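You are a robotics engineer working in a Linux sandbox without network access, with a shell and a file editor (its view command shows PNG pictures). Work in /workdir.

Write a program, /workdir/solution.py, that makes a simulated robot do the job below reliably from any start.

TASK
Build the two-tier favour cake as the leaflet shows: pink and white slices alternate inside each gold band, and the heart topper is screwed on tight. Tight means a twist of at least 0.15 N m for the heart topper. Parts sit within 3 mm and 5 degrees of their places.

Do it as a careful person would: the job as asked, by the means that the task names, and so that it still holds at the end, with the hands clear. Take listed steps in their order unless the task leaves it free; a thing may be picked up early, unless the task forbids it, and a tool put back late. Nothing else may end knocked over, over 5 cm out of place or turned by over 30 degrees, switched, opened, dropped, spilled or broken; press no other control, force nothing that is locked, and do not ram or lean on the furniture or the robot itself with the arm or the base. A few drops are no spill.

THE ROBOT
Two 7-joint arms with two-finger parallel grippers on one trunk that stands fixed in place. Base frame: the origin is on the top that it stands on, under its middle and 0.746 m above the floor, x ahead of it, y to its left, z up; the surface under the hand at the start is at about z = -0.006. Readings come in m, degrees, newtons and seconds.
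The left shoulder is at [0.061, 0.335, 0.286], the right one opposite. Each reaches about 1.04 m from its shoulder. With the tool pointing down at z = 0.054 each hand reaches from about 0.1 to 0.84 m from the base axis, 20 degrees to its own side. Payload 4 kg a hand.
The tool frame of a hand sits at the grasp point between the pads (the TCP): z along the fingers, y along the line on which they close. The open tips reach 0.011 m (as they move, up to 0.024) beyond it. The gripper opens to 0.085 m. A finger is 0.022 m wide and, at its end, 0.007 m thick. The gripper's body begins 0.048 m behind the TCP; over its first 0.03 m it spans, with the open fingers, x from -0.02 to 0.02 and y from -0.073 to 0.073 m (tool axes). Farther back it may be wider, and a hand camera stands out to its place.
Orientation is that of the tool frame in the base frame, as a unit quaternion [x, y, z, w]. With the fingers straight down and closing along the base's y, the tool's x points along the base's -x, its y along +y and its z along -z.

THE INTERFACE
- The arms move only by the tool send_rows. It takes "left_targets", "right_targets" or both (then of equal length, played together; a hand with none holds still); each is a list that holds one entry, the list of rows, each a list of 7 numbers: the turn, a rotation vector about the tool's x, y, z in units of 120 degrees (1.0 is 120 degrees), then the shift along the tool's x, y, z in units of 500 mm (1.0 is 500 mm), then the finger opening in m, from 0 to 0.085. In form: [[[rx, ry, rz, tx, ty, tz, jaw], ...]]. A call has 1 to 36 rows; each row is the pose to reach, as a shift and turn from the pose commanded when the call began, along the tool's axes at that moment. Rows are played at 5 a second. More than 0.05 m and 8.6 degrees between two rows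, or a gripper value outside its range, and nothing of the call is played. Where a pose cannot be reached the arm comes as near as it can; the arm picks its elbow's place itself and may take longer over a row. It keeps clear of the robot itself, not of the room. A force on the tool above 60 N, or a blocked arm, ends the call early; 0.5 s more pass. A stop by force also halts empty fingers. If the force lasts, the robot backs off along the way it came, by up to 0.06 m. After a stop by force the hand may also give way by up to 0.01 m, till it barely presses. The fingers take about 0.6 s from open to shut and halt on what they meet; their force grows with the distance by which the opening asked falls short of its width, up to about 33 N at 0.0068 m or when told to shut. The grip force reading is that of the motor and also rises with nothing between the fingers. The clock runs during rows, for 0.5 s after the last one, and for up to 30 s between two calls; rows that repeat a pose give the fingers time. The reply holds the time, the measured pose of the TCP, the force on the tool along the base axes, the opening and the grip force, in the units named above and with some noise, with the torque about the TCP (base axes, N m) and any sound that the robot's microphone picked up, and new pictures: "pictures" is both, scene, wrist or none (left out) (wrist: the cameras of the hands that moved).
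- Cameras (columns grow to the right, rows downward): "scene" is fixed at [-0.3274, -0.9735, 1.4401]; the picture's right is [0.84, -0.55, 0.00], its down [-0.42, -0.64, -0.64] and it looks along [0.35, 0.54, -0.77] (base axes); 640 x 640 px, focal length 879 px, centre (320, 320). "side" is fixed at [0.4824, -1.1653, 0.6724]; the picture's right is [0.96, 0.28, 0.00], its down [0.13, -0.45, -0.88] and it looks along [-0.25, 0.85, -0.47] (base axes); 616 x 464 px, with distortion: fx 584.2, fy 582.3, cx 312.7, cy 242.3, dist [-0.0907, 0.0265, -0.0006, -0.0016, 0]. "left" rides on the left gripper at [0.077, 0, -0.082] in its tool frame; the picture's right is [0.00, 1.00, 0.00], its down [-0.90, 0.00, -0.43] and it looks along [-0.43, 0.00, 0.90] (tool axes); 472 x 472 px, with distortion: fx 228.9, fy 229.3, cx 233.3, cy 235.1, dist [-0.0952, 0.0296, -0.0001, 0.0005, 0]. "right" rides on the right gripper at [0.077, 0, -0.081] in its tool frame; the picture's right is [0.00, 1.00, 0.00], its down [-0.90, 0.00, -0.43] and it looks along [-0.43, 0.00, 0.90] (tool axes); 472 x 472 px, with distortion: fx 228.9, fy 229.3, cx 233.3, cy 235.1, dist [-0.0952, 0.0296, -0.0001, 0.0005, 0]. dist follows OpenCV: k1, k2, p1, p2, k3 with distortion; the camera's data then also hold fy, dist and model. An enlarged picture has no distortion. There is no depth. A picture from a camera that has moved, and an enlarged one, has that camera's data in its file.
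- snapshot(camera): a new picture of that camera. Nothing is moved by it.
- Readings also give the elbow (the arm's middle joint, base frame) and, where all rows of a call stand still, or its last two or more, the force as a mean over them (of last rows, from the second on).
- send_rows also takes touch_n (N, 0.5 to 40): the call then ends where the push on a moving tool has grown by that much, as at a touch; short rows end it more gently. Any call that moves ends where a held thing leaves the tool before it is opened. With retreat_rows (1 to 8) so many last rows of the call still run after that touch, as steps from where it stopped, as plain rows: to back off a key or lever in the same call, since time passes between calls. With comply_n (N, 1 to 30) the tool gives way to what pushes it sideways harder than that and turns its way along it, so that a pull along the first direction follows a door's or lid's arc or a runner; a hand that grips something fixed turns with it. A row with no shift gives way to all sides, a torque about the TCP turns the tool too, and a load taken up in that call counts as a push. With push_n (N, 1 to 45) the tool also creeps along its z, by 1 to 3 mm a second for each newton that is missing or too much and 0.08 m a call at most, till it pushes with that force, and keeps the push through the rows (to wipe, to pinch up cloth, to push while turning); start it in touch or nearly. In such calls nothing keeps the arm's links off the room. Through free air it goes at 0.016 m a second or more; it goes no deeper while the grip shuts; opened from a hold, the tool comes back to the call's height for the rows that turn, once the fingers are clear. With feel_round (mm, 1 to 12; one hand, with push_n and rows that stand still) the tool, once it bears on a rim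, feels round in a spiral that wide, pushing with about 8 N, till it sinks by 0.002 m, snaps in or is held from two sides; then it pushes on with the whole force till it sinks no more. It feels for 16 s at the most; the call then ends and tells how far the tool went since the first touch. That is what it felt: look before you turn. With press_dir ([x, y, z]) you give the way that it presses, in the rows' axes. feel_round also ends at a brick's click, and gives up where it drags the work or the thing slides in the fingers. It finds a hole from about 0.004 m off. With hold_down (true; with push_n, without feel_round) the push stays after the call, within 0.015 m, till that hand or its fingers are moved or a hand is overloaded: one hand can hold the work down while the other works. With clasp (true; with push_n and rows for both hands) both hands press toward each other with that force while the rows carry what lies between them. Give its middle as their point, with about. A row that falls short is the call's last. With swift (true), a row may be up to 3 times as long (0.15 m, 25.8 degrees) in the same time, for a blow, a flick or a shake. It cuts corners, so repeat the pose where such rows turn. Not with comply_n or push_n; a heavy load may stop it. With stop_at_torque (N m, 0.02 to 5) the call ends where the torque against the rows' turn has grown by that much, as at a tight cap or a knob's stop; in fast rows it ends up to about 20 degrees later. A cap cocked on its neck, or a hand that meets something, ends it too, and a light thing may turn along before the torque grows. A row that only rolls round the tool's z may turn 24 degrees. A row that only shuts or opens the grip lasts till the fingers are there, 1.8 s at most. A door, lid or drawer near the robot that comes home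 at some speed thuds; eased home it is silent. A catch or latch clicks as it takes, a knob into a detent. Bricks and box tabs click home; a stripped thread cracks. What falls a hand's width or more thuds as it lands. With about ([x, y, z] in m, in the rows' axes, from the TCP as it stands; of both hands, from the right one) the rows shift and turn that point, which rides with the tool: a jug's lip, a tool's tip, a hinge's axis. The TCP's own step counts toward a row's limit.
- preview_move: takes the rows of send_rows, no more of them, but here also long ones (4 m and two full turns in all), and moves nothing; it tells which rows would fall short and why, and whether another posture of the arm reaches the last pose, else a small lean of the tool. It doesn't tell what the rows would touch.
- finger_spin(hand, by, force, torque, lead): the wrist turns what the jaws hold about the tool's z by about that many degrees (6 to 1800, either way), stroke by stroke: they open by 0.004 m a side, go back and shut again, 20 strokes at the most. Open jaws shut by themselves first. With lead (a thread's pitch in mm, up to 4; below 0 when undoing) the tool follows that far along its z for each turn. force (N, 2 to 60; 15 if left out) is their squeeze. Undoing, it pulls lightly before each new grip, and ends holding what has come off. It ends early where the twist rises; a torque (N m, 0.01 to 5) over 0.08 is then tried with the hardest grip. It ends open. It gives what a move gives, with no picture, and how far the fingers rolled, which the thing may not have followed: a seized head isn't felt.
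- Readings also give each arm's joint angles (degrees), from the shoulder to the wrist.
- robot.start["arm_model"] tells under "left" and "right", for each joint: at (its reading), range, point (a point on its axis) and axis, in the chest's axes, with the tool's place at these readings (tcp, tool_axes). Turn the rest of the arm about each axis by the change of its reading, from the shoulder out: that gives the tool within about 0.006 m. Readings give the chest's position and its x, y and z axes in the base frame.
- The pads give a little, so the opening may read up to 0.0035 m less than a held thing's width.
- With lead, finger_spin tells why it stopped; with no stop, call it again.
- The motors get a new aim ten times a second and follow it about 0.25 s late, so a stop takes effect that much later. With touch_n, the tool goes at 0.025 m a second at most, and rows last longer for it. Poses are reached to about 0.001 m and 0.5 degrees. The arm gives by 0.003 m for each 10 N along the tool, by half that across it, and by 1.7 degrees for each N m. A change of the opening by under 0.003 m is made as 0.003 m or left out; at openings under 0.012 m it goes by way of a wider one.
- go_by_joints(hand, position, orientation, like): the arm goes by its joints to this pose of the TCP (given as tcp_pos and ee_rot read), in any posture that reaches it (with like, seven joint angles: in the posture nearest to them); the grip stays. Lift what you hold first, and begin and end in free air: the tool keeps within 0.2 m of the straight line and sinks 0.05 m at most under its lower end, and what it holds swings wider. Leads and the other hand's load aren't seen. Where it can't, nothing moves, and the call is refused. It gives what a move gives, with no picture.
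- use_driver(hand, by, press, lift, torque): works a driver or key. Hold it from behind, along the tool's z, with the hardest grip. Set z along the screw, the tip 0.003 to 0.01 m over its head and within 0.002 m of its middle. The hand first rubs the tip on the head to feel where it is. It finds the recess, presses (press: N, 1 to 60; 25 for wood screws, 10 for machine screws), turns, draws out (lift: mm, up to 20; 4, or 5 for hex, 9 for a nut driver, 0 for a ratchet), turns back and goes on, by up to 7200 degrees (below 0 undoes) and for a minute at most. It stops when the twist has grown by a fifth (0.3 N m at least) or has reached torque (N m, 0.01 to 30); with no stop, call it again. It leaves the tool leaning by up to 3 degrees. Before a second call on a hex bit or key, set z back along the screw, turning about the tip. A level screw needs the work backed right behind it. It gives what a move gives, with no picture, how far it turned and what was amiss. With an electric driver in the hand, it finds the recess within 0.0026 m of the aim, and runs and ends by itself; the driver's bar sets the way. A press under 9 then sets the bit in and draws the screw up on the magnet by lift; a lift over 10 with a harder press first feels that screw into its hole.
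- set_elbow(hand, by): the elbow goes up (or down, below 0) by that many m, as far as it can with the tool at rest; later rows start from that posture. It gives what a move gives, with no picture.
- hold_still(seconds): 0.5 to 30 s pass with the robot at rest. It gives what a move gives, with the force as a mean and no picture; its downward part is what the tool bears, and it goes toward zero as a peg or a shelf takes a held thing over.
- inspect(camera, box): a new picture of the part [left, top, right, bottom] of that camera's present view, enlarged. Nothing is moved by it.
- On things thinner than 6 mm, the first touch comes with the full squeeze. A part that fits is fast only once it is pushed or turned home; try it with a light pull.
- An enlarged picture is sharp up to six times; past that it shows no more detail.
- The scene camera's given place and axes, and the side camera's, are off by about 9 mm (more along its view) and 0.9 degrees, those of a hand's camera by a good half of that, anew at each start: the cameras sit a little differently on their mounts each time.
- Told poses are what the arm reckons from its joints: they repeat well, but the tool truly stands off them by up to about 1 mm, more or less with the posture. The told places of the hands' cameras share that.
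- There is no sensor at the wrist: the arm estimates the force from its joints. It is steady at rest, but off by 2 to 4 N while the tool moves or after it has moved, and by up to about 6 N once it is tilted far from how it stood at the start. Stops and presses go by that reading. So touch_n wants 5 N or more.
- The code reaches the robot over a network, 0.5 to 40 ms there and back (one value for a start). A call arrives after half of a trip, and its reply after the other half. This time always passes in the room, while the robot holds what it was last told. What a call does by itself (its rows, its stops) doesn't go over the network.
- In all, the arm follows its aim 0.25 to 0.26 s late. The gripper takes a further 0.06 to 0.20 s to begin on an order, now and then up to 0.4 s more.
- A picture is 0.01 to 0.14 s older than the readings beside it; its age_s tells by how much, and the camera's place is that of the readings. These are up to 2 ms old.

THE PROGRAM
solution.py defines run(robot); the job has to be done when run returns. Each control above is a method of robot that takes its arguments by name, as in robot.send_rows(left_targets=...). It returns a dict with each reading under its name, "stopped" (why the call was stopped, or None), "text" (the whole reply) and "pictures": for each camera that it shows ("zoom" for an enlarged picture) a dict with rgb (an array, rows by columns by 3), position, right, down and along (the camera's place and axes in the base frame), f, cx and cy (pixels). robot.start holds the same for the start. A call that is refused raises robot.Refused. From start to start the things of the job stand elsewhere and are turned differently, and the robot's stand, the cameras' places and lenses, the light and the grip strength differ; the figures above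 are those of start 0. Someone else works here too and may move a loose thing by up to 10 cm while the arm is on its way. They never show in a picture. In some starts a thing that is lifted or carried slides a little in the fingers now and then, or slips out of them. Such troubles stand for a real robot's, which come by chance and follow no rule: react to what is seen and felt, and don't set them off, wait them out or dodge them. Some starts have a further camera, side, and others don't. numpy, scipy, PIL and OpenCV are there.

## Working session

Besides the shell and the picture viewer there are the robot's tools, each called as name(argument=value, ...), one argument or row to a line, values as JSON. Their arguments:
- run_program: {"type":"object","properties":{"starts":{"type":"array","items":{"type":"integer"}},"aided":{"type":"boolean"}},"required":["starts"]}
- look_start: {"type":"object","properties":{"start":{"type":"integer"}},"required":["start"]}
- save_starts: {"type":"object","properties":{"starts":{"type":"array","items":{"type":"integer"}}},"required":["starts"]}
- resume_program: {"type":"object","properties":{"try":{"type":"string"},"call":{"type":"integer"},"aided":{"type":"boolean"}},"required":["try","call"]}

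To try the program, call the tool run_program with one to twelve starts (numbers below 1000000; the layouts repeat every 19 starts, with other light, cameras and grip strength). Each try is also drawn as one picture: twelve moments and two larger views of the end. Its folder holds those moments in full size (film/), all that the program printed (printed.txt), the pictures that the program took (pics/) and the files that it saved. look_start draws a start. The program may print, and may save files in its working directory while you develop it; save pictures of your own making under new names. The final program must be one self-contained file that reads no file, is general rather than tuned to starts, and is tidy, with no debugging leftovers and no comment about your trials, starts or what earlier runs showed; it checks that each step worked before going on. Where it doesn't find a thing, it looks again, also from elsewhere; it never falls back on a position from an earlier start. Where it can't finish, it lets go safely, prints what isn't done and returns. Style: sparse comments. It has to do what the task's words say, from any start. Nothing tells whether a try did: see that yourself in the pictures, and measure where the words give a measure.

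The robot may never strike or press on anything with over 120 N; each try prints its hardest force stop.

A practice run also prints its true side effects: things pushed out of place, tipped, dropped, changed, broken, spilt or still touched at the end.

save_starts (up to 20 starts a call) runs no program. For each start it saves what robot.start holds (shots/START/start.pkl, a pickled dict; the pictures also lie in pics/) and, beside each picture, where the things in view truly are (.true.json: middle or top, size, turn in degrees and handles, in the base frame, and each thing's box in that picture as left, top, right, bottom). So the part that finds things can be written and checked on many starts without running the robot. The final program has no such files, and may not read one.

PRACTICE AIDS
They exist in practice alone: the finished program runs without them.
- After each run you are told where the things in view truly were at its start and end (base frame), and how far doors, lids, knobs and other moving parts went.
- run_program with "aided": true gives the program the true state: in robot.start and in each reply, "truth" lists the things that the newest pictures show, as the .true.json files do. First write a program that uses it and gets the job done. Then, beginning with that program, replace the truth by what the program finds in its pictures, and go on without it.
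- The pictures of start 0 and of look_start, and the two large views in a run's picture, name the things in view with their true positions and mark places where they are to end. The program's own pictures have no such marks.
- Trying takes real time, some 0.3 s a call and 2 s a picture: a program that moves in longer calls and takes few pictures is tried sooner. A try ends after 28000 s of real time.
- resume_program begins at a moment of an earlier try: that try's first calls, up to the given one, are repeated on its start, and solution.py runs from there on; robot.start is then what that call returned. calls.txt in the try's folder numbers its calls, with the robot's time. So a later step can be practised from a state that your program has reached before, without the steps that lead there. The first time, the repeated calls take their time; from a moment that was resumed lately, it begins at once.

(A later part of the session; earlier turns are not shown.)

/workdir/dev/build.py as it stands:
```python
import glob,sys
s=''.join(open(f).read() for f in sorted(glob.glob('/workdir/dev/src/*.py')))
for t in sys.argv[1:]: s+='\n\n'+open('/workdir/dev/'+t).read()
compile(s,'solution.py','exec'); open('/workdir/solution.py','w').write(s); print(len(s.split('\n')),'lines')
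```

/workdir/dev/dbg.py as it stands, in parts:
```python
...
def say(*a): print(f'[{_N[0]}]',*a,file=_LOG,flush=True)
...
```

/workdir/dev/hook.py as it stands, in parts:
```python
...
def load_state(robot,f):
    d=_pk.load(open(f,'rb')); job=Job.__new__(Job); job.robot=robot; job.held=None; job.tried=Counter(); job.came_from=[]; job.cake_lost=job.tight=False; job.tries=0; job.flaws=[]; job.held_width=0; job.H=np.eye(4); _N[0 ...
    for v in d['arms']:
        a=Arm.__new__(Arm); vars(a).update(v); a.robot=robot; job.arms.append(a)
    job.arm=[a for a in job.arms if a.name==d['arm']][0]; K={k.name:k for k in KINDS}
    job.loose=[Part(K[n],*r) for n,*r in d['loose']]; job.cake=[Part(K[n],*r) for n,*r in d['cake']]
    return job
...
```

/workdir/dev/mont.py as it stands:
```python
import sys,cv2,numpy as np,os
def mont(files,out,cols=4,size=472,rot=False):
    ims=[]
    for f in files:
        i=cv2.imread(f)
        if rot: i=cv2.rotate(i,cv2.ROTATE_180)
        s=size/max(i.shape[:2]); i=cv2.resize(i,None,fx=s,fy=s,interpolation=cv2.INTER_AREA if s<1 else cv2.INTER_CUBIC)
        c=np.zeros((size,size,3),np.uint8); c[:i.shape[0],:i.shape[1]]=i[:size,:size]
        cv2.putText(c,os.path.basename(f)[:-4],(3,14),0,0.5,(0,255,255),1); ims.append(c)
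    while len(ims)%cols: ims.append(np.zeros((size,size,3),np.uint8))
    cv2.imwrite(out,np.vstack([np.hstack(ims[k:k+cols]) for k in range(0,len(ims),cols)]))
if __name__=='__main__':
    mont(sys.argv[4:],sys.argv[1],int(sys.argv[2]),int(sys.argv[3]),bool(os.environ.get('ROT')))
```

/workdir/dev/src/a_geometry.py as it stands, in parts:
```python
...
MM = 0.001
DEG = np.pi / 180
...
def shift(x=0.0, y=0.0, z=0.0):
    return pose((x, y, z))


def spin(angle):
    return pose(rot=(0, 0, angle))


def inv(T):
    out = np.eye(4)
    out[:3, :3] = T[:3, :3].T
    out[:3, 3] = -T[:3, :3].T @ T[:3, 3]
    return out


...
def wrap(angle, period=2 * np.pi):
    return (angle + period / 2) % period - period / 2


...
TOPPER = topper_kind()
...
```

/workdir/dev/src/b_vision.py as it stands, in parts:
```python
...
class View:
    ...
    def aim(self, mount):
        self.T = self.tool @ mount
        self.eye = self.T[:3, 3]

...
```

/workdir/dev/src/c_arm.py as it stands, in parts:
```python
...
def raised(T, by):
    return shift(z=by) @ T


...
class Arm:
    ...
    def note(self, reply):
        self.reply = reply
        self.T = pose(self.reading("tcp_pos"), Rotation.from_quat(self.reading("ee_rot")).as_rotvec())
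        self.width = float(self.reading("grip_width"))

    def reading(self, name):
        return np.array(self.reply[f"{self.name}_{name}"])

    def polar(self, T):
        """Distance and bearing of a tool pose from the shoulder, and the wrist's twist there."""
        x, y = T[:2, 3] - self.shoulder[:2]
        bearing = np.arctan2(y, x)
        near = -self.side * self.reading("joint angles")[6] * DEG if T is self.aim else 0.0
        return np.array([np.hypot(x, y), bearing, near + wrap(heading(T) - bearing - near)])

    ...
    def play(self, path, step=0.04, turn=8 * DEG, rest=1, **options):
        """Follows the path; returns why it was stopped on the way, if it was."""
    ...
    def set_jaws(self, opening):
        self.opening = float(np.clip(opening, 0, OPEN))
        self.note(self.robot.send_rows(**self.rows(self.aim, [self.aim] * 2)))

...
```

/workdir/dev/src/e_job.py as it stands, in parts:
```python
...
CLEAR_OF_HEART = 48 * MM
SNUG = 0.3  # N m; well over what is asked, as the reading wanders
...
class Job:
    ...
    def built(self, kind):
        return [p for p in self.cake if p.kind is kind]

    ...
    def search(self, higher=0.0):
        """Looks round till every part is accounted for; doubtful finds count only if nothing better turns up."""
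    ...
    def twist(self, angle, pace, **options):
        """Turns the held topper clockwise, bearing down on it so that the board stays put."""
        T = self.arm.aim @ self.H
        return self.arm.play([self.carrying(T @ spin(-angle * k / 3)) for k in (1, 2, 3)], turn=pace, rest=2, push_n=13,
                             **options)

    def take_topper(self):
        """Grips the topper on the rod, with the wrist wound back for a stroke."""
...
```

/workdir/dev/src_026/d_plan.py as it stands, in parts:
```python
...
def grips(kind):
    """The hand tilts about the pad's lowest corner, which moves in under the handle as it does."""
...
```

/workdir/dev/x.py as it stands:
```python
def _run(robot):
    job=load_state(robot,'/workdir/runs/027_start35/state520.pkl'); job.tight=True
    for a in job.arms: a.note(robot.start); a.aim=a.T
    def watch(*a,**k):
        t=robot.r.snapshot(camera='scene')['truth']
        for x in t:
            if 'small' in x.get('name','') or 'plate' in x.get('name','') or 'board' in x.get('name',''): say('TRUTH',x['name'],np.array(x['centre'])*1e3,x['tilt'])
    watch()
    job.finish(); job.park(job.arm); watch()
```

```bash
cd /workdir/dev && cat ../runs/031_start35/log.txt | cut -c1-160; ls ../runs/031_start35/pics; python mont.py /tmp/m.png 2 800 ../runs/031_start35/pics/*zoom.png
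```

```text
[520] TRUTH cake board [249.  80.  68.] 0
[520] TRUTH silver tier plate [249.  79.  86.] 0
[520] TRUTH small gold band [251.  78.  89.] 2
[520] TRUTH small pink cake slice [233.  49. 106.] 0
[520] TRUTH small white cake slice [217.  77. 106.] 0
[524]   centre_upper_band white tier plate at [249.8  79.1  74.2] d [ 0.6 -0.8 -0.2] [ 0. -0. -0.] m 0.68 s 0.27
[524]   centre_upper_band gold small band at [249.4  80.1  78.8] d [-0.   0.  -0.4] [ 0. -0.  0.] m 0.27 s 0.46
[525] TRUTH cake board [249.  80.  68.] 0
[525] TRUTH silver tier plate [249.  79.  86.] 0
[525] TRUTH small gold band [251.  78.  89.] 2
[525] TRUTH small pink cake slice [233.  49. 106.] 0
[525] TRUTH small white cake slice [217.  77. 106.] 0
[525] END
[525] real 1298 cpu 1
624_scene.json
624_scene.png
626_zoom.json
626_zoom.png
628_zoom.json
628_zoom.png
630_scene.json
630_scene.png
```

View /tmp/m.png

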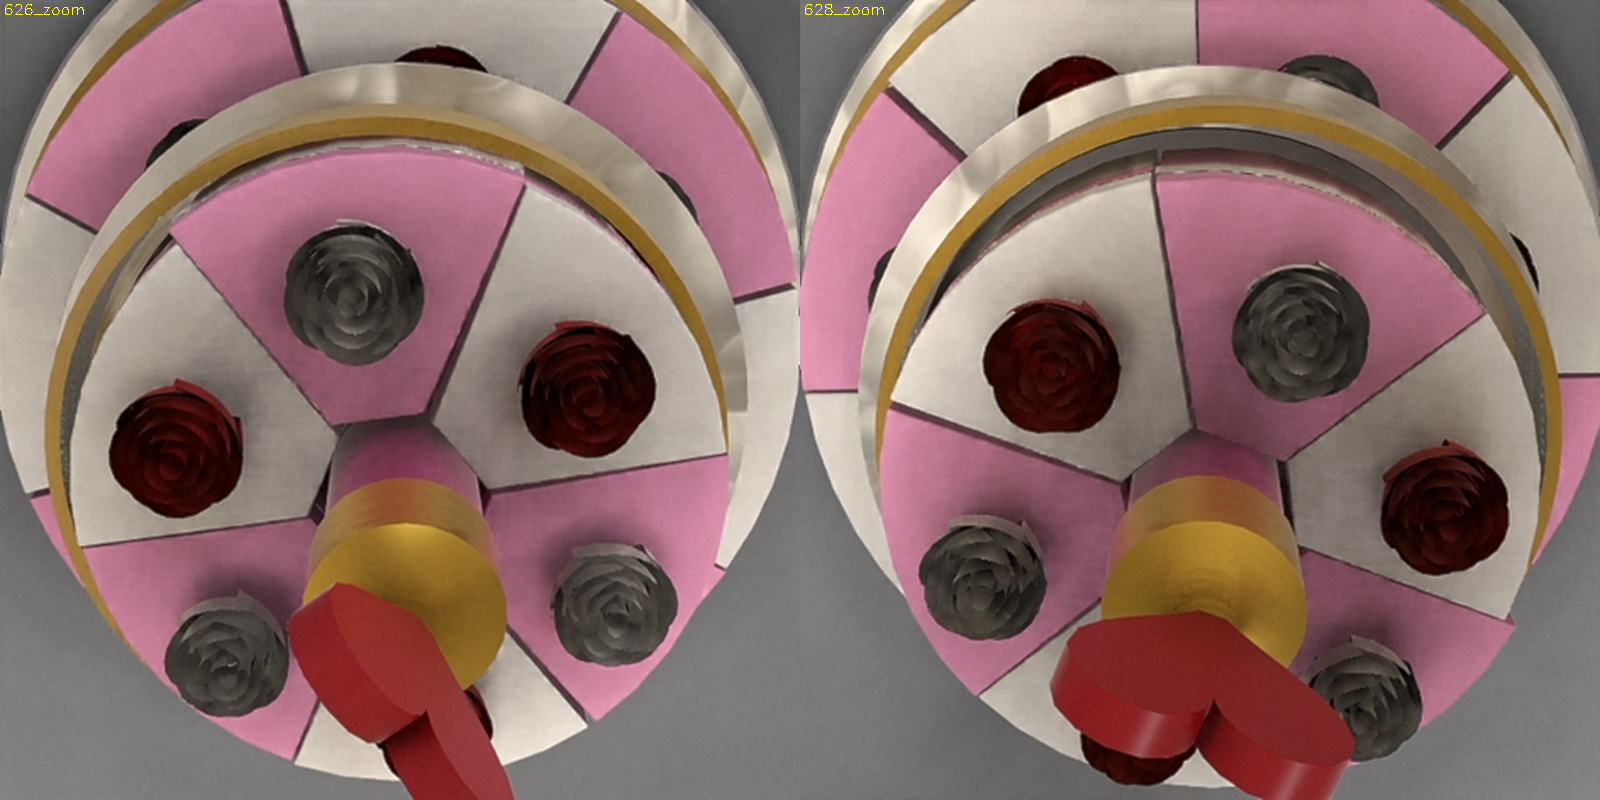

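```bash
cd /workdir/dev && cp x.py x_centre.py && cat > ../solution.py <<'E'
import numpy as np
def run(robot):
    s=robot.start
    print(s['text'][:900])
    for x in robot.snapshot(camera='scene')['truth']:
        if 'small' in x.get('name','') or 'plate' in x.get('name','') or 'board' in x.get('name',''): print(x['name'],x['centre'],x['tilt'])
E
```

```text
(no output)
```

resume_program(
  try="027_start35",
  call=558,
  aided=true,
)

```text
start 35: the program ran to its end; ended at 974 s after 1 calls; force stops 0; side effects: cake topper is still touched; picture: runs/032_start35/film.png
truly, at the start (base frame, m): cake board middle [0.248, 0.08, 0.068], turned -106.0 degrees; long white pillar middle [0.343, -0.323, 0.025], turned -109.0 degrees; large gold band middle [0.336, -0.155, 0.002], turned -104.0 degrees; silver tier plate middle [0.449, 0.152, 0.003], turned -104.0 degrees; short pink pillar middle [0.119, -0.258, 0.01], turned -76.0 degrees; small gold band middle [0.333, -0.167, 0.001], turned -117.0 degrees; large pink cake slice middle [0.228, 0.257, 0.021], turned -100.0 degrees; large white cake slice middle [0.18, 0.444, 0.021], turned -111.0 degrees; large pink cake slice middle [0.193, 0.351, 0.021], turned -97.0 degrees; large white cake slice middle [0.311, 0.237, 0.021], turned -105.0 degrees; large pink cake slice middle [0.365, 0.43, 0.021], turned -73.0 degrees; large white cake slice middle [0.32, 0.336, 0.021], turned -118.0 degrees; large pink cake slice middle [0.418, 0.286, 0.021], turned -116.0 degrees; large white cake slice middle [0.493, 0.361, 0.021], turned -98.0 degrees; small pink cake slice middle [0.079, -0.039, 0.016], turned -119.0 degrees; small white cake slice middle [0.085, 0.051, 0.016], turned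 -102.0 degrees
truly, at the end (base frame, m): cake board middle [0.249, 0.08, 0.068], turned -107.0 degrees; long white pillar middle [0.249, 0.08, 0.042], turned -124.0 degrees; large gold band middle [0.25, 0.08, 0.015], turned 46.0 degrees; silver tier plate middle [0.249, 0.08, 0.086], turned -121.0 degrees; short pink pillar middle [0.249, 0.08, 0.115], turned -168.0 degrees; small gold band middle [0.25, 0.08, 0.087], turned -78.0 degrees; large pink cake slice middle [0.25, 0.033, 0.038], turned 180.0 degrees; large white cake slice middle [0.216, 0.047, 0.038], turned 135.0 degrees; large pink cake slice middle [0.296, 0.08, 0.038], turned -90.0 degrees; large white cake slice middle [0.283, 0.047, 0.038], turned -135.0 degrees; large pink cake slice middle [0.203, 0.08, 0.038], turned 90.0 degrees; large white cake slice middle [0.217, 0.113, 0.038], turned 45.0 degrees; large pink cake slice middle [0.25, 0.127, 0.038], turned 0.0 degrees; large white cake slice middle [0.283, 0.113, 0.038], turned -45.0 degrees; small pink cake slice middle [0.233, 0.051, 0.106], turned 150.0 degrees; small white cake slice middle [0.218, 0.08, 0.106], turned 90.0 degrees
time_s: 973.8
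left_tcp_pos: [0.249, 0.0803, 0.1844]
left_ee_rot: [-0.631, 0.776, -0.001, -0.008]
left_wrist_force: [-1.4, 4.7, 15.2]
left_ft_torque: [-0.13, 0.29, -0.25]
left_grip_width: 0.006
left_gripper_force: 21.1
left_joint angles: [96.1, 13.4, 53.3, 122.0, -15.1, 50.9, 68.0]
left_elbow: [0.0569, 0.2268, 0.694]
right_tcp_pos: [0.3317, -0.5991, 0.301]
right_ee_rot: [1.0, 0.004, -0.001, 0.001]
right_wrist_force: [3.3, 1.8, 0.6]
right_ft_torque: [-0.09, 0.46, 0.09]
right_grip_width: 0.0408
right_gripper_force: 0.0
right_joint angles: [-11.4, 12.4, 41.6, 96.4, -8.4, 74.4, 55.0]
right_elbow: [0.1509, -0.3549, 0.6961]
left joints allow a turn about the tool's z of: [120.0, -180.0]
chest position: [-0.0001, 0.0002, 0.2859]
chest axes: [[1.0, 0.0, 0.0002], [0.0, 1.0, 0.0], [-0.0002, 0.0, 1.0]]
cake board [0.249, 0.08, 0.068] 0
silver tier plate [0.249, 0.08, 0.086] 0
small gold band [0.25, 0.08, 0.087] 0
small pink cake slice [0.233, 0.051, 0.106] 0
small white cake slice [0.218, 0.08, 0.106] 0
```

resume_program(
  try="027_start35",
  call=559,
  aided=true,
)

```text
start 35: the program ran to its end; ended at 976 s after 1 calls; force stops 0; side effects: cake topper is still touched; picture: runs/033_start35/film.png
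truly, at the start (base frame, m): cake board middle [0.248, 0.08, 0.068], turned -106.0 degrees; long white pillar middle [0.343, -0.323, 0.025], turned -109.0 degrees; large gold band middle [0.336, -0.155, 0.002], turned -104.0 degrees; silver tier plate middle [0.449, 0.152, 0.003], turned -104.0 degrees; short pink pillar middle [0.119, -0.258, 0.01], turned -76.0 degrees; small gold band middle [0.333, -0.167, 0.001], turned -117.0 degrees; large pink cake slice middle [0.228, 0.257, 0.021], turned -100.0 degrees; large white cake slice middle [0.18, 0.444, 0.021], turned -111.0 degrees; large pink cake slice middle [0.193, 0.351, 0.021], turned -97.0 degrees; large white cake slice middle [0.311, 0.237, 0.021], turned -105.0 degrees; large pink cake slice middle [0.365, 0.43, 0.021], turned -73.0 degrees; large white cake slice middle [0.32, 0.336, 0.021], turned -118.0 degrees; large pink cake slice middle [0.418, 0.286, 0.021], turned -116.0 degrees; large white cake slice middle [0.493, 0.361, 0.021], turned -98.0 degrees; small pink cake slice middle [0.079, -0.039, 0.016], turned -119.0 degrees; small white cake slice middle [0.085, 0.051, 0.016], turned -102.0 degrees
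truly, at the end (base frame, m): cake board middle [0.249, 0.08, 0.068], turned -106.0 degrees; large gold band middle [0.25, 0.08, 0.015], turned 46.0 degrees; silver tier plate middle [0.249, 0.079, 0.086], turned -122.0 degrees; short pink pillar middle [0.249, 0.08, 0.115], turned -168.0 degrees; small gold band middle [0.249, 0.077, 0.089], turned -76.0 degrees; large pink cake slice middle [0.25, 0.034, 0.038], turned -180.0 degrees; large white cake slice middle [0.217, 0.047, 0.038], turned 135.0 degrees; large pink cake slice middle [0.296, 0.08, 0.038], turned -90.0 degrees; large white cake slice middle [0.283, 0.047, 0.038], turned -135.0 degrees; large pink cake slice middle [0.203, 0.079, 0.038], turned 90.0 degrees; large white cake slice middle [0.217, 0.113, 0.038], turned 45.0 degrees; large pink cake slice middle [0.25, 0.127, 0.038], turned 0.0 degrees; large white cake slice middle [0.283, 0.113, 0.038], turned -45.0 degrees; small pink cake slice middle [0.231, 0.048, 0.106], turned 151.0 degrees; small white cake slice middle [0.216, 0.076, 0.106], turned 92.0 degrees; small pink cake slice middle [0.231, 0.105, 0.106], turned 33.0 degrees
time_s: 976.3
left_tcp_pos: [0.2493, 0.0802, 0.1841]
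left_ee_rot: [-0.489, 0.872, -0.003, -0.01]
left_wrist_force: [-0.9, 2.4, 11.7]
left_mean force: [-0.97, 2.58, 13.07]
left_ft_torque: [-0.29, 0.33, -0.17]
left_grip_width: 0.006
left_gripper_force: 20.8
left_joint angles: [91.1, 12.5, 47.3, 121.9, -13.5, 50.4, 85.7]
left_elbow: [0.0661, 0.235, 0.6959]
right_tcp_pos: [0.3317, -0.5992, 0.3011]
right_ee_rot: [1.0, 0.004, -0.001, 0.001]
right_wrist_force: [3.3, 1.9, 0.6]
right_mean force: [3.28, 1.9, 0.61]
right_ft_torque: [-0.1, 0.48, 0.08]
right_grip_width: 0.0408
right_gripper_force: 0.0
right_joint angles: [-11.4, 12.4, 41.6, 96.4, -8.4, 74.4, 55.0]
right_elbow: [0.151, -0.3559, 0.6961]
left joints allow a turn about the tool's z of: [100.0, -210.0]
chest position: [-0.0001, 0.0002, 0.2859]
chest axes: [[1.0, 0.0, 0.0001], [0.0, 1.0, 0.0], [-0.0001, 0.0, 1.0]]
cake board [0.249, 0.08, 0.068] 0
silver tier plate [0.249, 0.079, 0.086] 0
small gold band [0.249, 0.077, 0.089] 2
small pink cake slice [0.231, 0.048, 0.106] 0
small white cake slice [0.216, 0.076, 0.106] 0
small pink cake slice [0.231, 0.105, 0.106] 0
```

```bash
cd /workdir/dev && cat > x.py <<'E'
def _run(robot):
    job=load_state(robot,'/workdir/runs/027_start35/state520.pkl')
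    for a in job.arms: a.note(robot.start); a.aim=a.T
    arm=job.arm; arm.opening=0.0; job.H=inv(grips(TOPPER)[0].G); last={}
    def watch(tag):
        t=robot.r.snapshot(camera='scene')['truth']; d={}
        for x in t:
            if 'name' in x: d.setdefault(x['name'],x)
        o=[]
        for n in('cake board','silver tier plate','small gold band','small pink cake slice','small white cake slice'):
            if n in d: o.append(','.join(str(round(v*1e3)) for v in d[n]['centre'])+'/%d'%d[n]['tilt']+'/%d'%d[n]['yaw'])
        say('W',tag,'t %.1f'%arm.reply['time_s'],'z %.1f'%(arm.T[2,3]*1e3),arm.reading('wrist_force'),(arm.reading('ft_torque')*100).round(),*o)
    watch('start')
    for k in range(3):
        job.twist(19*DEG,5*DEG,stop_at_torque=SNUG); watch('fw')
        job.twist(-19*DEG,5*DEG,stop_at_torque=SNUG); watch('bk')
    arm.note(robot.hold_still(seconds=3)); watch('still')
    arm.play([arm.aim],rest=3); watch('plain')
    for k in range(6):
        job.twist(19*DEG,5*DEG,stop_at_torque=SNUG); watch('fw')
E
python build.py dbg.py hook.py x.py
```

```text
1829 lines
```

resume_program(
  try="027_start35",
  call=558,
  aided=true,
)

```text
start 35: the program ran to its end; ended at 1006 s after 29 calls; force stops 0; side effects: cake topper is still touched; picture: runs/034_start35/film.png
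truly, at the start (base frame, m): cake board middle [0.248, 0.08, 0.068], turned -106.0 degrees; long white pillar middle [0.343, -0.323, 0.025], turned -109.0 degrees; large gold band middle [0.336, -0.155, 0.002], turned -104.0 degrees; silver tier plate middle [0.449, 0.152, 0.003], turned -104.0 degrees; short pink pillar middle [0.119, -0.258, 0.01], turned -76.0 degrees; small gold band middle [0.333, -0.167, 0.001], turned -117.0 degrees; large pink cake slice middle [0.228, 0.257, 0.021], turned -100.0 degrees; large white cake slice middle [0.18, 0.444, 0.021], turned -111.0 degrees; large pink cake slice middle [0.193, 0.351, 0.021], turned -97.0 degrees; large white cake slice middle [0.311, 0.237, 0.021], turned -105.0 degrees; large pink cake slice middle [0.365, 0.43, 0.021], turned -73.0 degrees; large white cake slice middle [0.32, 0.336, 0.021], turned -118.0 degrees; large pink cake slice middle [0.418, 0.286, 0.021], turned -116.0 degrees; large white cake slice middle [0.493, 0.361, 0.021], turned -98.0 degrees; small pink cake slice middle [0.079, -0.039, 0.016], turned -119.0 degrees; small white cake slice middle [0.085, 0.051, 0.016], turned -102.0 degrees
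truly, at the end (base frame, m): cake board middle [0.249, 0.08, 0.068], turned -106.0 degrees; large gold band middle [0.25, 0.08, 0.015], turned 46.0 degrees; silver tier plate middle [0.249, 0.08, 0.086], turned -122.0 degrees; short pink pillar middle [0.249, 0.08, 0.115], turned -175.0 degrees; small gold band middle [0.25, 0.08, 0.087], turned -75.0 degrees; large pink cake slice middle [0.251, 0.033, 0.038], turned -180.0 degrees; large white cake slice middle [0.217, 0.047, 0.038], turned 135.0 degrees; large pink cake slice middle [0.297, 0.08, 0.038], turned -90.0 degrees; large white cake slice middle [0.283, 0.047, 0.038], turned -135.0 degrees; large pink cake slice middle [0.203, 0.079, 0.038], turned 90.0 degrees; large white cake slice middle [0.217, 0.112, 0.038], turned 45.0 degrees; large pink cake slice middle [0.25, 0.126, 0.038], turned 0.0 degrees; large white cake slice middle [0.284, 0.113, 0.038], turned -45.0 degrees; small pink cake slice middle [0.232, 0.05, 0.106], turned 151.0 degrees; small white cake slice middle [0.216, 0.078, 0.106], turned 91.0 degrees; small pink cake slice middle [0.23, 0.107, 0.106], turned 33.0 degrees
```

```bash
cd /workdir/dev && grep -E " W |CRASH|TEXT|STOP|real" ../runs/034_start35/log.txt | sed 's/  */ /g' | cut -c1-190
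```

```text
[520] W start t 973.8 z 184.4 [-1.4 4.7 15.2] [-13. 29. -25.] 249,80,68/0/-107 249,80,86/0/-121 250,80,87/0/-78 233,51,106/0/150 218,80,106/0/90
[521] W fw t 976.3 z 184.1 [-1.3 2.6 14.2] [-13. 37. -13.] 249,80,68/0/-107 249,80,86/0/-121 250,80,87/0/-78 234,52,106/0/150 217,80,106/0/89
[522] W bk t 978.5 z 184.0 [-3.5 2.7 14.1] [-17. -1. -11.] 249,80,68/0/-107 249,80,86/0/-121 250,80,87/0/-78 234,51,106/0/150 217,80,106/0/89
[523] W fw t 980.7 z 183.7 [-2. 2.9 12.5] [-36. 14. -18.] 249,80,68/0/-106 249,79,86/1/-122 249,77,94/7/-77 233,48,107/1/150 217,76,111/9/90
[524] W bk t 982.9 z 183.4 [-2.2 1.8 11.9] [ -4. 8. -10.] 249,80,68/0/-106 249,80,86/0/-122 249,80,88/0/-75 232,51,106/0/153 215,79,106/0/94
[525] W fw t 985.0 z 183.1 [-1.9 2.4 14.3] [-13. 19. -8.] 249,80,68/0/-106 249,80,86/0/-122 249,80,87/0/-75 232,51,106/0/153 215,79,106/0/94
[526] W bk t 987.2 z 183.0 [-2.2 3.5 13.8] [-26. 5. -13.] 249,80,68/0/-106 249,80,86/0/-122 249,80,87/0/-75 232,51,106/0/153 215,79,106/0/94
[527] W still t 990.8 z 183.0 [-1.9 3.9 14.4] [-27. 9. -14.] 249,80,68/0/-106 249,80,86/0/-122 249,80,87/0/-75 232,51,106/0/153 215,79,106/0/94
[528] W plain t 992.1 z 183.0 [-2.1 3.6 14.1] [-23. 5. -14.] 249,80,68/0/-106 249,80,86/0/-122 249,80,87/0/-75 232,51,106/0/153 215,79,106/0/94
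[529] W fw t 994.3 z 182.8 [ 0.6 4.2 13.4] [-22. 11. -10.] 249,80,68/0/-106 249,80,86/0/-122 249,80,87/0/-75 232,51,106/0/153 215,79,106/0/94
[530] W fw t 996.5 z 182.6 [ 1.1 3.7 10.5] [-29. 7. -6.] 249,80,68/0/-106 249,80,86/0/-122 249,80,87/0/-75 232,51,106/0/152 215,79,106/0/94
[531] W fw t 998.6 z 182.6 [ 1.7 2.4 12.3] [22. 22. -7.] 249,80,68/0/-106 249,80,86/0/-122 249,80,87/0/-75 232,51,106/0/152 215,79,106/0/94
[532] W fw t 1000.8 z 182.5 [ 0.9 4.2 13.6] [-18. 26. -3.] 249,80,68/0/-106 249,80,86/0/-122 250,80,87/0/-75 232,50,106/0/151 216,78,106/0/91
[533] W fw t 1003.0 z 182.4 [-0.1 3.5 14. ] [ -7. 40. -12.] 249,80,68/0/-106 249,80,86/0/-122 250,80,87/0/-75 232,50,106/0/151 216,78,106/0/91
[534] W fw t 1005.6 z 182.2 [-0.5 2.5 12.9] [-7. 22. 1.] 249,80,68/0/-106 249,80,86/0/-122 250,80,87/0/-75 232,50,106/0/151 216,78,106/0/91
[534] real 234 cpu 1
```

```bash
cd /workdir/dev && cat > xw.py <<'E'
def setup(robot,f='/workdir/runs/027_start35/state520.pkl'):
    job=load_state(robot,f); _MAX[0]=3000
    for a in job.arms: a.note(robot.start); a.aim=a.T
    arm=job.arm; arm.opening=0.0; job.H=inv(grips(TOPPER)[0].G); last=[]
    def watch(tag):
        t=[x for x in robot.r.snapshot(camera=arm.name)['truth'] if 'name' in x and 'topper' not in x['name']]; ch=[]
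        for x in t:
            c=np.array(x['centre'])*1e3; near=[y for y in last if y['name']==x['name'] and np.linalg.norm(np.array(y['centre'])*1e3-c)<20]
            if near:
                y=near[0]; d=c-np.array(y['centre'])*1e3; dy=wrap(x['yaw']-y['yaw'],360); last.remove(y)
                if abs(d).max()>1.5 or abs(dy)>1.5 or x['tilt']!=y['tilt']: ch.append(x['name'].split()[0][0]+x['name'].split()[-1][:3]+'%d,%d,%d/%d/%d'%(*d.round(),x['tilt'],dy))
            last.append(x)
        say('W' if ch else 'w',tag,len(t),'z %.1f'%(arm.T[2,3]*1e3),'tw %.0f'%(arm.polar(arm.T)[2]/DEG),arm.reading('wrist_force'),(arm.reading('ft_torque')*100).round(),*ch[:5]); return ch
    return job,arm,watch
E
cat > x.py <<'E'
def _run(robot):
    job,arm,watch=setup(robot)
    watch('start')
    for block in 'BABA':
        for k in range(16):
            job.twist(19*DEG*(-1)**k,5*DEG,stop_at_torque=SNUG)
            if watch(block): watch('again')
        job.twist(150*DEG*(1 if block=='A' else -1),5*DEG); watch('long')
        arm.set_jaws(20*MM); arm.play([arm.aim],rest=3); arm.aim=arm.T; arm.play([raised(arm.aim,0.1855-arm.T[2,3])],rest=3); arm.set_jaws(0); watch('regrip')
E
python build.py dbg.py hook.py xw.py x.py
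```

```text
1834 lines
```

resume_program(
  try="027_start35",
  call=558,
  aided=true,
)

```text
start 35: the program ran to its end; ended at 1174 s after 159 calls; force stops 0; side effects: cake topper is still touched; picture: runs/035_start35/film.png
truly, at the start (base frame, m): cake board middle [0.248, 0.08, 0.068], turned -106.0 degrees; long white pillar middle [0.343, -0.323, 0.025], turned -109.0 degrees; large gold band middle [0.336, -0.155, 0.002], turned -104.0 degrees; silver tier plate middle [0.449, 0.152, 0.003], turned -104.0 degrees; short pink pillar middle [0.119, -0.258, 0.01], turned -76.0 degrees; small gold band middle [0.333, -0.167, 0.001], turned -117.0 degrees; large pink cake slice middle [0.228, 0.257, 0.021], turned -100.0 degrees; large white cake slice middle [0.18, 0.444, 0.021], turned -111.0 degrees; large pink cake slice middle [0.193, 0.351, 0.021], turned -97.0 degrees; large white cake slice middle [0.311, 0.237, 0.021], turned -105.0 degrees; large pink cake slice middle [0.365, 0.43, 0.021], turned -73.0 degrees; large white cake slice middle [0.32, 0.336, 0.021], turned -118.0 degrees; large pink cake slice middle [0.418, 0.286, 0.021], turned -116.0 degrees; large white cake slice middle [0.493, 0.361, 0.021], turned -98.0 degrees; small pink cake slice middle [0.079, -0.039, 0.016], turned -119.0 degrees; small white cake slice middle [0.085, 0.051, 0.016], turned -102.0 degrees
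truly, at the end (base frame, m): cake board middle [0.249, 0.079, 0.068], turned -106.0 degrees; large gold band middle [0.25, 0.079, 0.015], turned 46.0 degrees; silver tier plate middle [0.248, 0.08, 0.086], turned -122.0 degrees; short pink pillar middle [0.248, 0.079, 0.115], turned -171.0 degrees; small gold band middle [0.249, 0.08, 0.087], turned -75.0 degrees; large pink cake slice middle [0.25, 0.033, 0.038], turned -180.0 degrees; large white cake slice middle [0.217, 0.046, 0.038], turned 135.0 degrees; large pink cake slice middle [0.296, 0.08, 0.038], turned -90.0 degrees; large white cake slice middle [0.283, 0.046, 0.038], turned -135.0 degrees; large pink cake slice middle [0.203, 0.078, 0.038], turned 90.0 degrees; large white cake slice middle [0.217, 0.111, 0.038], turned 45.0 degrees; large pink cake slice middle [0.249, 0.126, 0.038], turned 0.0 degrees; large white cake slice middle [0.283, 0.112, 0.038], turned -45.0 degrees; small pink cake slice middle [0.231, 0.051, 0.106], turned 152.0 degrees; small white cake slice middle [0.214, 0.078, 0.106], turned 94.0 degrees; small pink cake slice middle [0.229, 0.108, 0.106], turned 35.0 degrees
```

```bash
cd /workdir/dev && grep -E " W |CRASH|TEXT|STOP|real|regrip|start" ../runs/035_start35/log.txt | sed 's/  */ /g' | cut -c1-190 | head -40
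```

```text
[520] w start 16 z 184.4 tw -48 [-1.4 4.7 15.2] [-13. 29. -25.]
[523] W B 16 z 183.8 tw -67 [-2. 2.9 12.5] [-36. 14. -18.] spla0,-1,0/1/-1 spil0,-2,0/1/-3 sban-1,-3,7/7/1 ssli-1,-3,1/1/0 ssli0,-4,5/9/1
[523] W again 16 z 183.8 tw -67 [-2. 2.9 12.5] [-36. 14. -18.] spla0,1,0/0/0 spil0,1,0/0/-3 sban0,2,7/12/1 ssli0,-3,5/20/3 ssli-3,-7,11/22/4
[524] W B 16 z 183.5 tw -48 [-2. 1.8 12. ] [ -8. 11. -11.] sban0,1,-14/0/1 ssli-1,6,-6/0/0 ssli1,10,-16/0/0
[541] w regrip 16 z 181.1 tw 102 [2.8 0.8 0.1] [-35. 8. -21.]
[562] w regrip 16 z 179.2 tw -48 [ 3.5 -0.1 -1.8] [-14. 7. -4.]
[583] w regrip 16 z 179.1 tw 102 [ 2.7 -0.4 -1.6] [-17. 12. -2.]
[604] w regrip 16 z 179.0 tw -48 [ 3.7 0.7 -2. ] [-24. 14. -14.]
[604] real 1036 cpu 2
```

```bash
cd /workdir/dev && cat > x.py <<'E'
def _run(robot):
    job,arm,watch=setup(robot)
    watch('start')
    def regrip():
        arm.set_jaws(20*MM); arm.play([arm.aim@spin(1*DEG),arm.aim],rest=3); arm.aim=arm.T; arm.play([raised(arm.aim,0.1855-arm.T[2,3])],rest=3); arm.set_jaws(0); watch('regrip')
    def block(tag,n,push=True):
        for j in range(n):
            for k in range(10): arm.play([arm.aim@spin(6*DEG*(-1)**k)],rest=0,**({'push_n':13} if push else {}))
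            watch(tag)
    block('asis',6)
    regrip(); block('fresh',5)
    for dx,dy in((1,0),(0,1),(-1,0),(0,-1)):
        regrip(); arm.play([arm.aim],push_n=13); arm.play([shift(dx*MM,dy*MM)@arm.aim],push_n=13); block(f'side{dx},{dy}',3); arm.play([shift(-dx*MM,-dy*MM)@arm.aim],push_n=13)
    regrip(); block('nopush',5,False)
E
python build.py dbg.py hook.py xw.py x.py
```

```text
1839 lines
```

resume_program(
  try="027_start35",
  call=558,
  aided=true,
)

```text
start 35: the program ran to its end; ended at 1231 s after 351 calls; force stops 0; side effects: cake topper is still touched; picture: runs/036_start35/film.png
truly, at the start (base frame, m): cake board middle [0.248, 0.08, 0.068], turned -106.0 degrees; long white pillar middle [0.343, -0.323, 0.025], turned -109.0 degrees; large gold band middle [0.336, -0.155, 0.002], turned -104.0 degrees; silver tier plate middle [0.449, 0.152, 0.003], turned -104.0 degrees; short pink pillar middle [0.119, -0.258, 0.01], turned -76.0 degrees; small gold band middle [0.333, -0.167, 0.001], turned -117.0 degrees; large pink cake slice middle [0.228, 0.257, 0.021], turned -100.0 degrees; large white cake slice middle [0.18, 0.444, 0.021], turned -111.0 degrees; large pink cake slice middle [0.193, 0.351, 0.021], turned -97.0 degrees; large white cake slice middle [0.311, 0.237, 0.021], turned -105.0 degrees; large pink cake slice middle [0.365, 0.43, 0.021], turned -73.0 degrees; large white cake slice middle [0.32, 0.336, 0.021], turned -118.0 degrees; large pink cake slice middle [0.418, 0.286, 0.021], turned -116.0 degrees; large white cake slice middle [0.493, 0.361, 0.021], turned -98.0 degrees; small pink cake slice middle [0.079, -0.039, 0.016], turned -119.0 degrees; small white cake slice middle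 [0.085, 0.051, 0.016], turned -102.0 degrees
truly, at the end (base frame, m): cake board middle [0.247, 0.078, 0.068], turned -106.0 degrees; large gold band middle [0.248, 0.078, 0.015], turned 47.0 degrees; silver tier plate middle [0.248, 0.077, 0.086], turned -120.0 degrees; short pink pillar middle [0.248, 0.077, 0.115], turned -167.0 degrees; small gold band middle [0.248, 0.076, 0.087], turned -77.0 degrees; large pink cake slice middle [0.249, 0.031, 0.038], turned -179.0 degrees; large white cake slice middle [0.215, 0.044, 0.038], turned 136.0 degrees; large pink cake slice middle [0.294, 0.078, 0.038], turned -89.0 degrees; large white cake slice middle [0.281, 0.045, 0.038], turned -134.0 degrees; large pink cake slice middle [0.201, 0.076, 0.038], turned 91.0 degrees; large white cake slice middle [0.215, 0.11, 0.038], turned 45.0 degrees; large pink cake slice middle [0.247, 0.124, 0.038], turned 1.0 degrees; large white cake slice middle [0.281, 0.111, 0.038], turned -45.0 degrees; small pink cake slice middle [0.233, 0.045, 0.106], turned 152.0 degrees; small white cake slice middle [0.214, 0.075, 0.106], turned 91.0 degrees; small pink cake slice middle [0.233, 0.104, 0.106], turned 30.0 degrees
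```

```bash
cd /workdir/dev && grep -E " [wW] |CRASH|TEXT|STOP|real" ../runs/036_start35/log.txt | sed 's/  */ /g; s/\. / /g' | cut -c1-150 | head -44
```

```text
[520] w start 16 z 184.4 tw -48 [-1.4 4.7 15.2] [-13 29 -25.]
[530] w asis 16 z 183.7 tw -48 [-1.1 2.3 11.9] [-26 13 -16.]
[540] w asis 16 z 183.2 tw -48 [-1.1 1.6 11.7] [ -5 17 -19.]
[550] w asis 16 z 182.8 tw -48 [-1.1 3.6 14.2] [-21 9 -12.]
[560] w asis 16 z 182.3 tw -48 [-0.7 1.5 11.6] [ -1 14 -15.]
[570] w asis 16 z 181.8 tw -48 [-0.7 2.1 13.9] [ -7 29 -23.]
[580] w asis 16 z 181.5 tw -48 [ 0 2.5 11.3] [-26 20 -8.]
[584] w regrip 16 z 186.3 tw -48 [ 1.6 -0.4 0.4] [ -4 -2 -14.]
[594] w fresh 16 z 185.9 tw -48 [ 1 2.5 13.7] [-13 8 -15.]
[604] w fresh 16 z 185.5 tw -48 [-0.8 0.9 14.5] [ 10 -9 -17.]
[614] w fresh 16 z 184.8 tw -48 [ 1.3 2 12.9] [-22 35 -11.]
[624] w fresh 16 z 184.5 tw -48 [-0.3 1.1 11.5] [-22 17 -21.]
[634] w fresh 16 z 184.4 tw -48 [ 1 1.4 12.9] [ 0 -1 -9.]
[638] w regrip 16 z 184.9 tw -48 [ 1.1 0.9 -1.3] [-12 -1 -14.]
[650] w side1,0 16 z 184.0 tw -48 [-1.2 4.3 13.5] [-12 23 -15.]
[660] w side1,0 16 z 183.7 tw -48 [-2.1 5 13.4] [-14 12 -8.]
[670] w side1,0 16 z 183.4 tw -48 [-0.8 4.8 11.2] [-22 13 -10.]
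[675] w regrip 16 z 185.2 tw -48 [ 4.9 0.7 -2.2] [-13 35 -11.]
[687] w side0,1 16 z 184.6 tw -48 [ 1.3 4.1 12.7] [-13 22 -11.]
[697] w side0,1 16 z 184.1 tw -48 [-0.6 2.6 13.8] [-27 -3 -16.]
[707] w side0,1 16 z 183.6 tw -48 [-0.2 1.8 12.2] [-25 9 -14.]
[712] w regrip 16 z 185.9 tw -48 [ 2.8 0.4 -2.7] [ -9 5 -14.]
[724] w side-1,0 16 z 184.7 tw -48 [ 0.6 3.5 11.3] [-15 -1 -12.]
[734] w side-1,0 16 z 184.4 tw -48 [ 2.7 4.5 13.2] [-22 31 -13.]
[744] w side-1,0 16 z 184.0 tw -48 [ 1.4 4.7 12.6] [-30 8 -8.]
[749] w regrip 16 z 185.2 tw -48 [ 3 0 -1.7] [ -6 17 -12.]
[761] w side0,-1 16 z 184.7 tw -48 [ 1.2 5.4 12.1] [ 2 19 -21.]
[771] w side0,-1 16 z 184.5 tw -48 [ 1.6 4.7 10.3] [-29 13 -9.]
[781] w side0,-1 16 z 183.7 tw -48 [ 1 4.8 10.7] [-14 12 -1.]
[786] w regrip 16 z 185.7 tw -48 [ 3.4 1.1 -1.7] [-21 20 -7.]
[796] w nopush 16 z 185.1 tw -48 [ 1.2 1.6 -1.9] [-32 27 -14.]
[806] w nopush 16 z 185.1 tw -48 [ 0.6 0.9 -0.5] [ -5 21 -17.]
[816] w nopush 16 z 185.1 tw -48 [-0.5 1 -2.1] [ 1 17 -5.]
[826] w nopush 16 z 185.1 tw -48 [ 0.8 1.3 -0.6] [-20 26 -16.]
[836] w nopush 16 z 185.1 tw -48 [-0.5 1.4 -2 ] [ -7 6 -18.]
[836] real 1350 cpu 2
```

```bash
cd /workdir/dev && cat > x.py <<'E'
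def _run(robot):
    job,arm,watch=setup(robot)
    watch('start')
    for j in range(3):
        A=arm.aim; arm.play([A@spin(40*DEG),A]*4,turn=14*DEG,rest=0,push_n=13); watch('fast')
    job.twist(16*DEG,5*DEG); watch('to')
    for j in range(4):
        for k in range(3):
            job.twist(2*DEG*(-1)**j,0.12*DEG)
            if watch('slow'): watch('again')
E
python build.py dbg.py hook.py xw.py x.py
```

```text
1835 lines
```

resume_program(
  try="027_start35",
  call=558,
  aided=true,
)

```text
start 35: the program ran to its end; ended at 1058 s after 36 calls; force stops 0; side effects: cake topper is still touched; picture: runs/037_start35/film.png
truly, at the start (base frame, m): cake board middle [0.248, 0.08, 0.068], turned -106.0 degrees; long white pillar middle [0.343, -0.323, 0.025], turned -109.0 degrees; large gold band middle [0.336, -0.155, 0.002], turned -104.0 degrees; silver tier plate middle [0.449, 0.152, 0.003], turned -104.0 degrees; short pink pillar middle [0.119, -0.258, 0.01], turned -76.0 degrees; small gold band middle [0.333, -0.167, 0.001], turned -117.0 degrees; large pink cake slice middle [0.228, 0.257, 0.021], turned -100.0 degrees; large white cake slice middle [0.18, 0.444, 0.021], turned -111.0 degrees; large pink cake slice middle [0.193, 0.351, 0.021], turned -97.0 degrees; large white cake slice middle [0.311, 0.237, 0.021], turned -105.0 degrees; large pink cake slice middle [0.365, 0.43, 0.021], turned -73.0 degrees; large white cake slice middle [0.32, 0.336, 0.021], turned -118.0 degrees; large pink cake slice middle [0.418, 0.286, 0.021], turned -116.0 degrees; large white cake slice middle [0.493, 0.361, 0.021], turned -98.0 degrees; small pink cake slice middle [0.079, -0.039, 0.016], turned -119.0 degrees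; small white cake slice middle [0.085, 0.051, 0.016], turned -102.0 degrees
truly, at the end (base frame, m): cake board middle [0.25, 0.079, 0.068], turned -106.0 degrees; large gold band middle [0.251, 0.079, 0.015], turned 46.0 degrees; silver tier plate middle [0.25, 0.079, 0.086], turned -122.0 degrees; short pink pillar middle [0.25, 0.079, 0.115], turned -170.0 degrees; small gold band middle [0.25, 0.078, 0.087], turned -75.0 degrees; large pink cake slice middle [0.251, 0.033, 0.038], turned -180.0 degrees; large white cake slice middle [0.218, 0.046, 0.038], turned 136.0 degrees; large pink cake slice middle [0.297, 0.08, 0.038], turned -90.0 degrees; large white cake slice middle [0.284, 0.046, 0.038], turned -135.0 degrees; large pink cake slice middle [0.204, 0.078, 0.038], turned 90.0 degrees; large white cake slice middle [0.218, 0.112, 0.038], turned 45.0 degrees; large pink cake slice middle [0.25, 0.126, 0.038], turned 0.0 degrees; large white cake slice middle [0.284, 0.112, 0.038], turned -45.0 degrees; small pink cake slice middle [0.235, 0.049, 0.106], turned 154.0 degrees; small white cake slice middle [0.219, 0.077, 0.106], turned 93.0 degrees; small pink cake slice middle [0.231, 0.107, 0.106], turned 33.0 degrees
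```

```bash
cd /workdir/dev && grep -E " [wW] |CRASH|TEXT|STOP|real" ../runs/037_start35/log.txt | sed 's/  */ /g; s/\. / /g' | cut -c1-150 | head -44
```

```text
[520] w start 16 z 184.4 tw -48 [-1.4 4.7 15.2] [-13 29 -25.]
[521] w fast 16 z 183.3 tw -48 [-1.4 1.3 14.2] [ -1 26 -12.]
[522] w fast 16 z 182.6 tw -48 [-2.7 3.1 15.6] [-11 8 -13.]
[523] w fast 16 z 181.9 tw -48 [-2.3 3.8 13.9] [-26 10 -7.]
[524] twist 16 False tw -63.7 M -0.17 F [-1.5 4 13.4] w 6.0
[524] w to 16 z 181.8 tw -64 [-1.5 4 13.4] [-38 23 -17.]
[525] twist 2 False tw -66.1 M -0.12 F [-1.7 4 11.2] w 6.0
[525] w slow 16 z 181.7 tw -66 [-1.7 4 11.2] [-41 8 -12.]
[526] twist 2 False tw -68.1 M -0.12 F [-1.7 3.2 11.7] w 6.0
[526] W slow 16 z 181.6 tw -68 [-1.7 3.2 11.7] [-15 10 -12.] ssli-2,1,0/0/2
[526] w again 16 z 181.6 tw -68 [-1.7 3.2 11.7] [-15 10 -12.]
[527] twist 2 False tw -70.0 M -0.13 F [-2.2 3.6 13.6] w 6.0
[527] w slow 16 z 181.5 tw -70 [-2.2 3.6 13.6] [-29 14 -13.]
[528] twist -2 False tw -68.3 M -0.19 F [-1.7 3.9 13.9] w 6.0
[528] w slow 16 z 181.5 tw -68 [-1.7 3.9 13.9] [-31 25 -19.]
[529] twist -2 False tw -66.1 M -0.10 F [ 0.5 4.8 13 ] w 6.0
[529] w slow 16 z 181.4 tw -66 [ 0.5 4.8 13 ] [-12 27 -10.]
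[530] twist -2 False tw -64.0 M -0.09 F [ 0.3 4 10.7] w 6.0
[530] W slow 16 z 181.2 tw -64 [ 0.3 4 10.7] [-27 14 -9.] ssli0,0,0/0/-2
[530] w again 16 z 181.2 tw -64 [ 0.3 4 10.7] [-27 14 -9.]
[531] twist 2 False tw -65.8 M -0.05 F [ 0 4 12.7] w 6.0
[531] w slow 16 z 181.1 tw -66 [ 0 4 12.7] [-21 14 -5.]
[532] twist 2 False tw -67.7 M -0.11 F [-0.3 4 13 ] w 6.0
[532] w slow 16 z 181.1 tw -68 [-0.3 4 13 ] [-20 7 -11.]
[533] twist 2 False tw -69.8 M -0.10 F [ 0.4 2.1 12 ] w 6.0
[533] W slow 16 z 180.8 tw -70 [ 0.4 2.1 12 ] [-16 12 -10.] spil0,-1,0/0/-3 sban0,0,0/0/3 ssli-1,-1,0/0/3 ssli0,-2,0/0/1 ssli-5,-1,0/0/5
[533] w again 16 z 180.8 tw -70 [ 0.4 2.1 12 ] [-16 12 -10.]
[534] twist -2 False tw -67.9 M -0.09 F [ 0.2 2.5 14.6] w 6.0
[534] w slow 16 z 180.7 tw -68 [ 0.2 2.5 14.6] [-12 9 -9.]
[535] twist -2 False tw -66.1 M -0.11 F [-1 1.2 12.2] w 6.0
[535] w slow 16 z 180.8 tw -66 [-1 1.2 12.2] [-14 14 -11.]
[536] twist -2 False tw -64.0 M -0.13 F [ 1.1 1.9 12.3] w 6.0
[536] w slow 16 z 180.8 tw -64 [ 1.1 1.9 12.3] [ -5 2 -13.]
[536] real 455 cpu 1
```

```bash
cd /workdir/dev && python - <<'E'
import glob,re
for f in sorted(glob.glob('/workdir/runs/02[67]_*/log.txt')):
    L=[re.search(r'twist (\d+) (\w+) tw (\S+) M (\S+)',l) for l in open(f)]; L=[(int(m[1]),m[2]=='True',float(m[3]),float(m[4])) for m in L if m]
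    if not L: continue
    n=sum(a>=150 for a,_,_,_ in L); print(f[14:25],n,[ (a,round(t)) for a,s,t,M in L if a>5],round(L[-1][2]))
E
cat > x.py <<'E'
def _run(robot):
    job,arm,watch=setup(robot)
    watch('start')
    top=job.built(TOPPER)[0]; top.T=arm.T@job.H; arm.set_jaws(CLEAR_OF_HEART); job.take_topper(); watch('regrip')
    job.twist(-15*DEG,5*DEG); watch('back')
    for k in range(30):
        job.twist(6*DEG,0.19*DEG); watch('slow%d'%(6*k+6-15))
E
python build.py dbg.py hook.py xw.py x.py
```

```text
026_start20 7 [(180, -70), (180, -69), (180, 44), (129, -90), (180, 36), (121, -90), (180, -90), (180, 7), (92, -90), (180, 25), (111, -8)] -12
026_start21 8 [(180, -70), (180, -69), (180, -70), (180, -23), (62, -90), (179, -90), (180, -33), (52, -90), (179, -90), (179, -45)] -49
026_start22 7 [(180, -70), (180, -66), (180, -66), (180, -66), (180, -66), (180, -66), (180, 10), (95, -4)] -8
026_start25 8 [(180, -70), (180, -68), (180, -69), (180, -69), (180, -69), (180, -68), (180, 84), (169, -11)] -16
026_start27 7 [(180, -70), (180, -70), (180, -70), (180, -70), (180, -70), (180, -70), (180, 26), (111, -20)] -24
026_start29 7 [(180, -70), (180, -69), (180, -69), (180, -69), (180, -70), (180, -69), (180, 14)] 11
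026_start32 8 [(180, -70), (180, -72), (180, -71), (180, -72), (180, -72), (180, -72), (180, -71), (180, 14), (100, -27)] -31
026_start33 7 [(180, -69), (180, -70), (180, -69), (180, -19), (66, -90), (180, -90), (180, -90), (180, 14)] 10
026_start34 8 [(180, -69), (180, -72), (180, -72), (180, -72), (180, -72), (180, -71), (180, -71), (180, 0), (86, -20)] -24
027_start19 7 [(180, -70), (180, -70), (180, -71), (180, -71), (180, -71), (180, -72), (180, -2)] -6
027_start21 8 [(180, -70), (180, -70), (180, -70), (180, 56), (141, -66), (19, -90), (180, 81), (166, -90), (180, 51), (136, -90), (180, -28)] -31
027_start22 7 [(180, -70), (180, -70), (180, -70), (180, -70), (180, -31), (54, -90), (180, -90), (180, 4)] -1
027_start23 7 [(180, -70), (180, -70), (180, -70), (180, -70), (180, -70), (180, -69), (180, -6), (79, -12)] -16
027_start24 8 [(180, -70), (180, -69), (180, 32), (116, -90), (180, 70), (155, -90), (180, -89), (180, -89), (180, -21), (65, -36)] -40
027_start26 7 [(180, -70), (180, -69), (180, -69), (180, -69), (180, -69), (180, -68), (180, 42), (127, 16)] 11
027_start28 7 [(180, -70), (180, -36), (49, -90), (180, -90), (180, -89), (180, -89), (180, -89), (180, -20), (65, -36)] -41
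027_start30 7 [(180, -70), (180, 29), (114, -90), (180, -17), (68, -90), (180, -89), (180, -89), (180, -57), (28, -90), (180, -12), (74, -32)] -36
027_start31 7 [(180, -69), (180, -69), (180, -69), (180, -68), (180, -68), (180, -67), (180, -5)] -9
027_start35 7 [(180, -70), (180, -70), (180, -69), (180, -69), (180, -68), (180, -68), (180, -33)] -38
027_start37 7 [(180, -69), (180, -69), (180, -69), (180, -69), (180, -69), (180, -69), (180, -29)] -33
1832 lines
```

resume_program(
  try="027_start35",
  call=558,
  aided=true,
)

```text
start 35: the program ran to its end; ended at 1211 s after 70 calls; force stops 0; side effects: cake topper is still touched; picture: runs/038_start35/film.png
truly, at the start (base frame, m): cake board middle [0.248, 0.08, 0.068], turned -106.0 degrees; long white pillar middle [0.343, -0.323, 0.025], turned -109.0 degrees; large gold band middle [0.336, -0.155, 0.002], turned -104.0 degrees; silver tier plate middle [0.449, 0.152, 0.003], turned -104.0 degrees; short pink pillar middle [0.119, -0.258, 0.01], turned -76.0 degrees; small gold band middle [0.333, -0.167, 0.001], turned -117.0 degrees; large pink cake slice middle [0.228, 0.257, 0.021], turned -100.0 degrees; large white cake slice middle [0.18, 0.444, 0.021], turned -111.0 degrees; large pink cake slice middle [0.193, 0.351, 0.021], turned -97.0 degrees; large white cake slice middle [0.311, 0.237, 0.021], turned -105.0 degrees; large pink cake slice middle [0.365, 0.43, 0.021], turned -73.0 degrees; large white cake slice middle [0.32, 0.336, 0.021], turned -118.0 degrees; large pink cake slice middle [0.418, 0.286, 0.021], turned -116.0 degrees; large white cake slice middle [0.493, 0.361, 0.021], turned -98.0 degrees; small pink cake slice middle [0.079, -0.039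, 0.016], turned -119.0 degrees; small white cake slice middle [0.085, 0.051, 0.016], turned -102.0 degrees
truly, at the end (base frame, m): cake board middle [0.251, 0.079, 0.068], turned -107.0 degrees; large gold band middle [0.252, 0.079, 0.015], turned 46.0 degrees; silver tier plate middle [0.251, 0.079, 0.086], turned -126.0 degrees; short pink pillar middle [0.252, 0.079, 0.115], turned -179.0 degrees; small gold band middle [0.252, 0.079, 0.087], turned -87.0 degrees; large pink cake slice middle [0.252, 0.032, 0.038], turned 179.0 degrees; large white cake slice middle [0.219, 0.046, 0.038], turned 135.0 degrees; large pink cake slice middle [0.299, 0.079, 0.038], turned -90.0 degrees; large white cake slice middle [0.285, 0.046, 0.038], turned -135.0 degrees; large pink cake slice middle [0.206, 0.079, 0.038], turned 90.0 degrees; large white cake slice middle [0.219, 0.112, 0.038], turned 44.0 degrees; large pink cake slice middle [0.253, 0.126, 0.038], turned 0.0 degrees; large white cake slice middle [0.286, 0.112, 0.038], turned -46.0 degrees; small pink cake slice middle [0.232, 0.053, 0.106], turned 144.0 degrees; small white cake slice middle [0.219, 0.082, 0.106], turned 84.0 degrees; small pink cake slice middle [0.237, 0.115, 0.111], turned 26.0 degrees
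```

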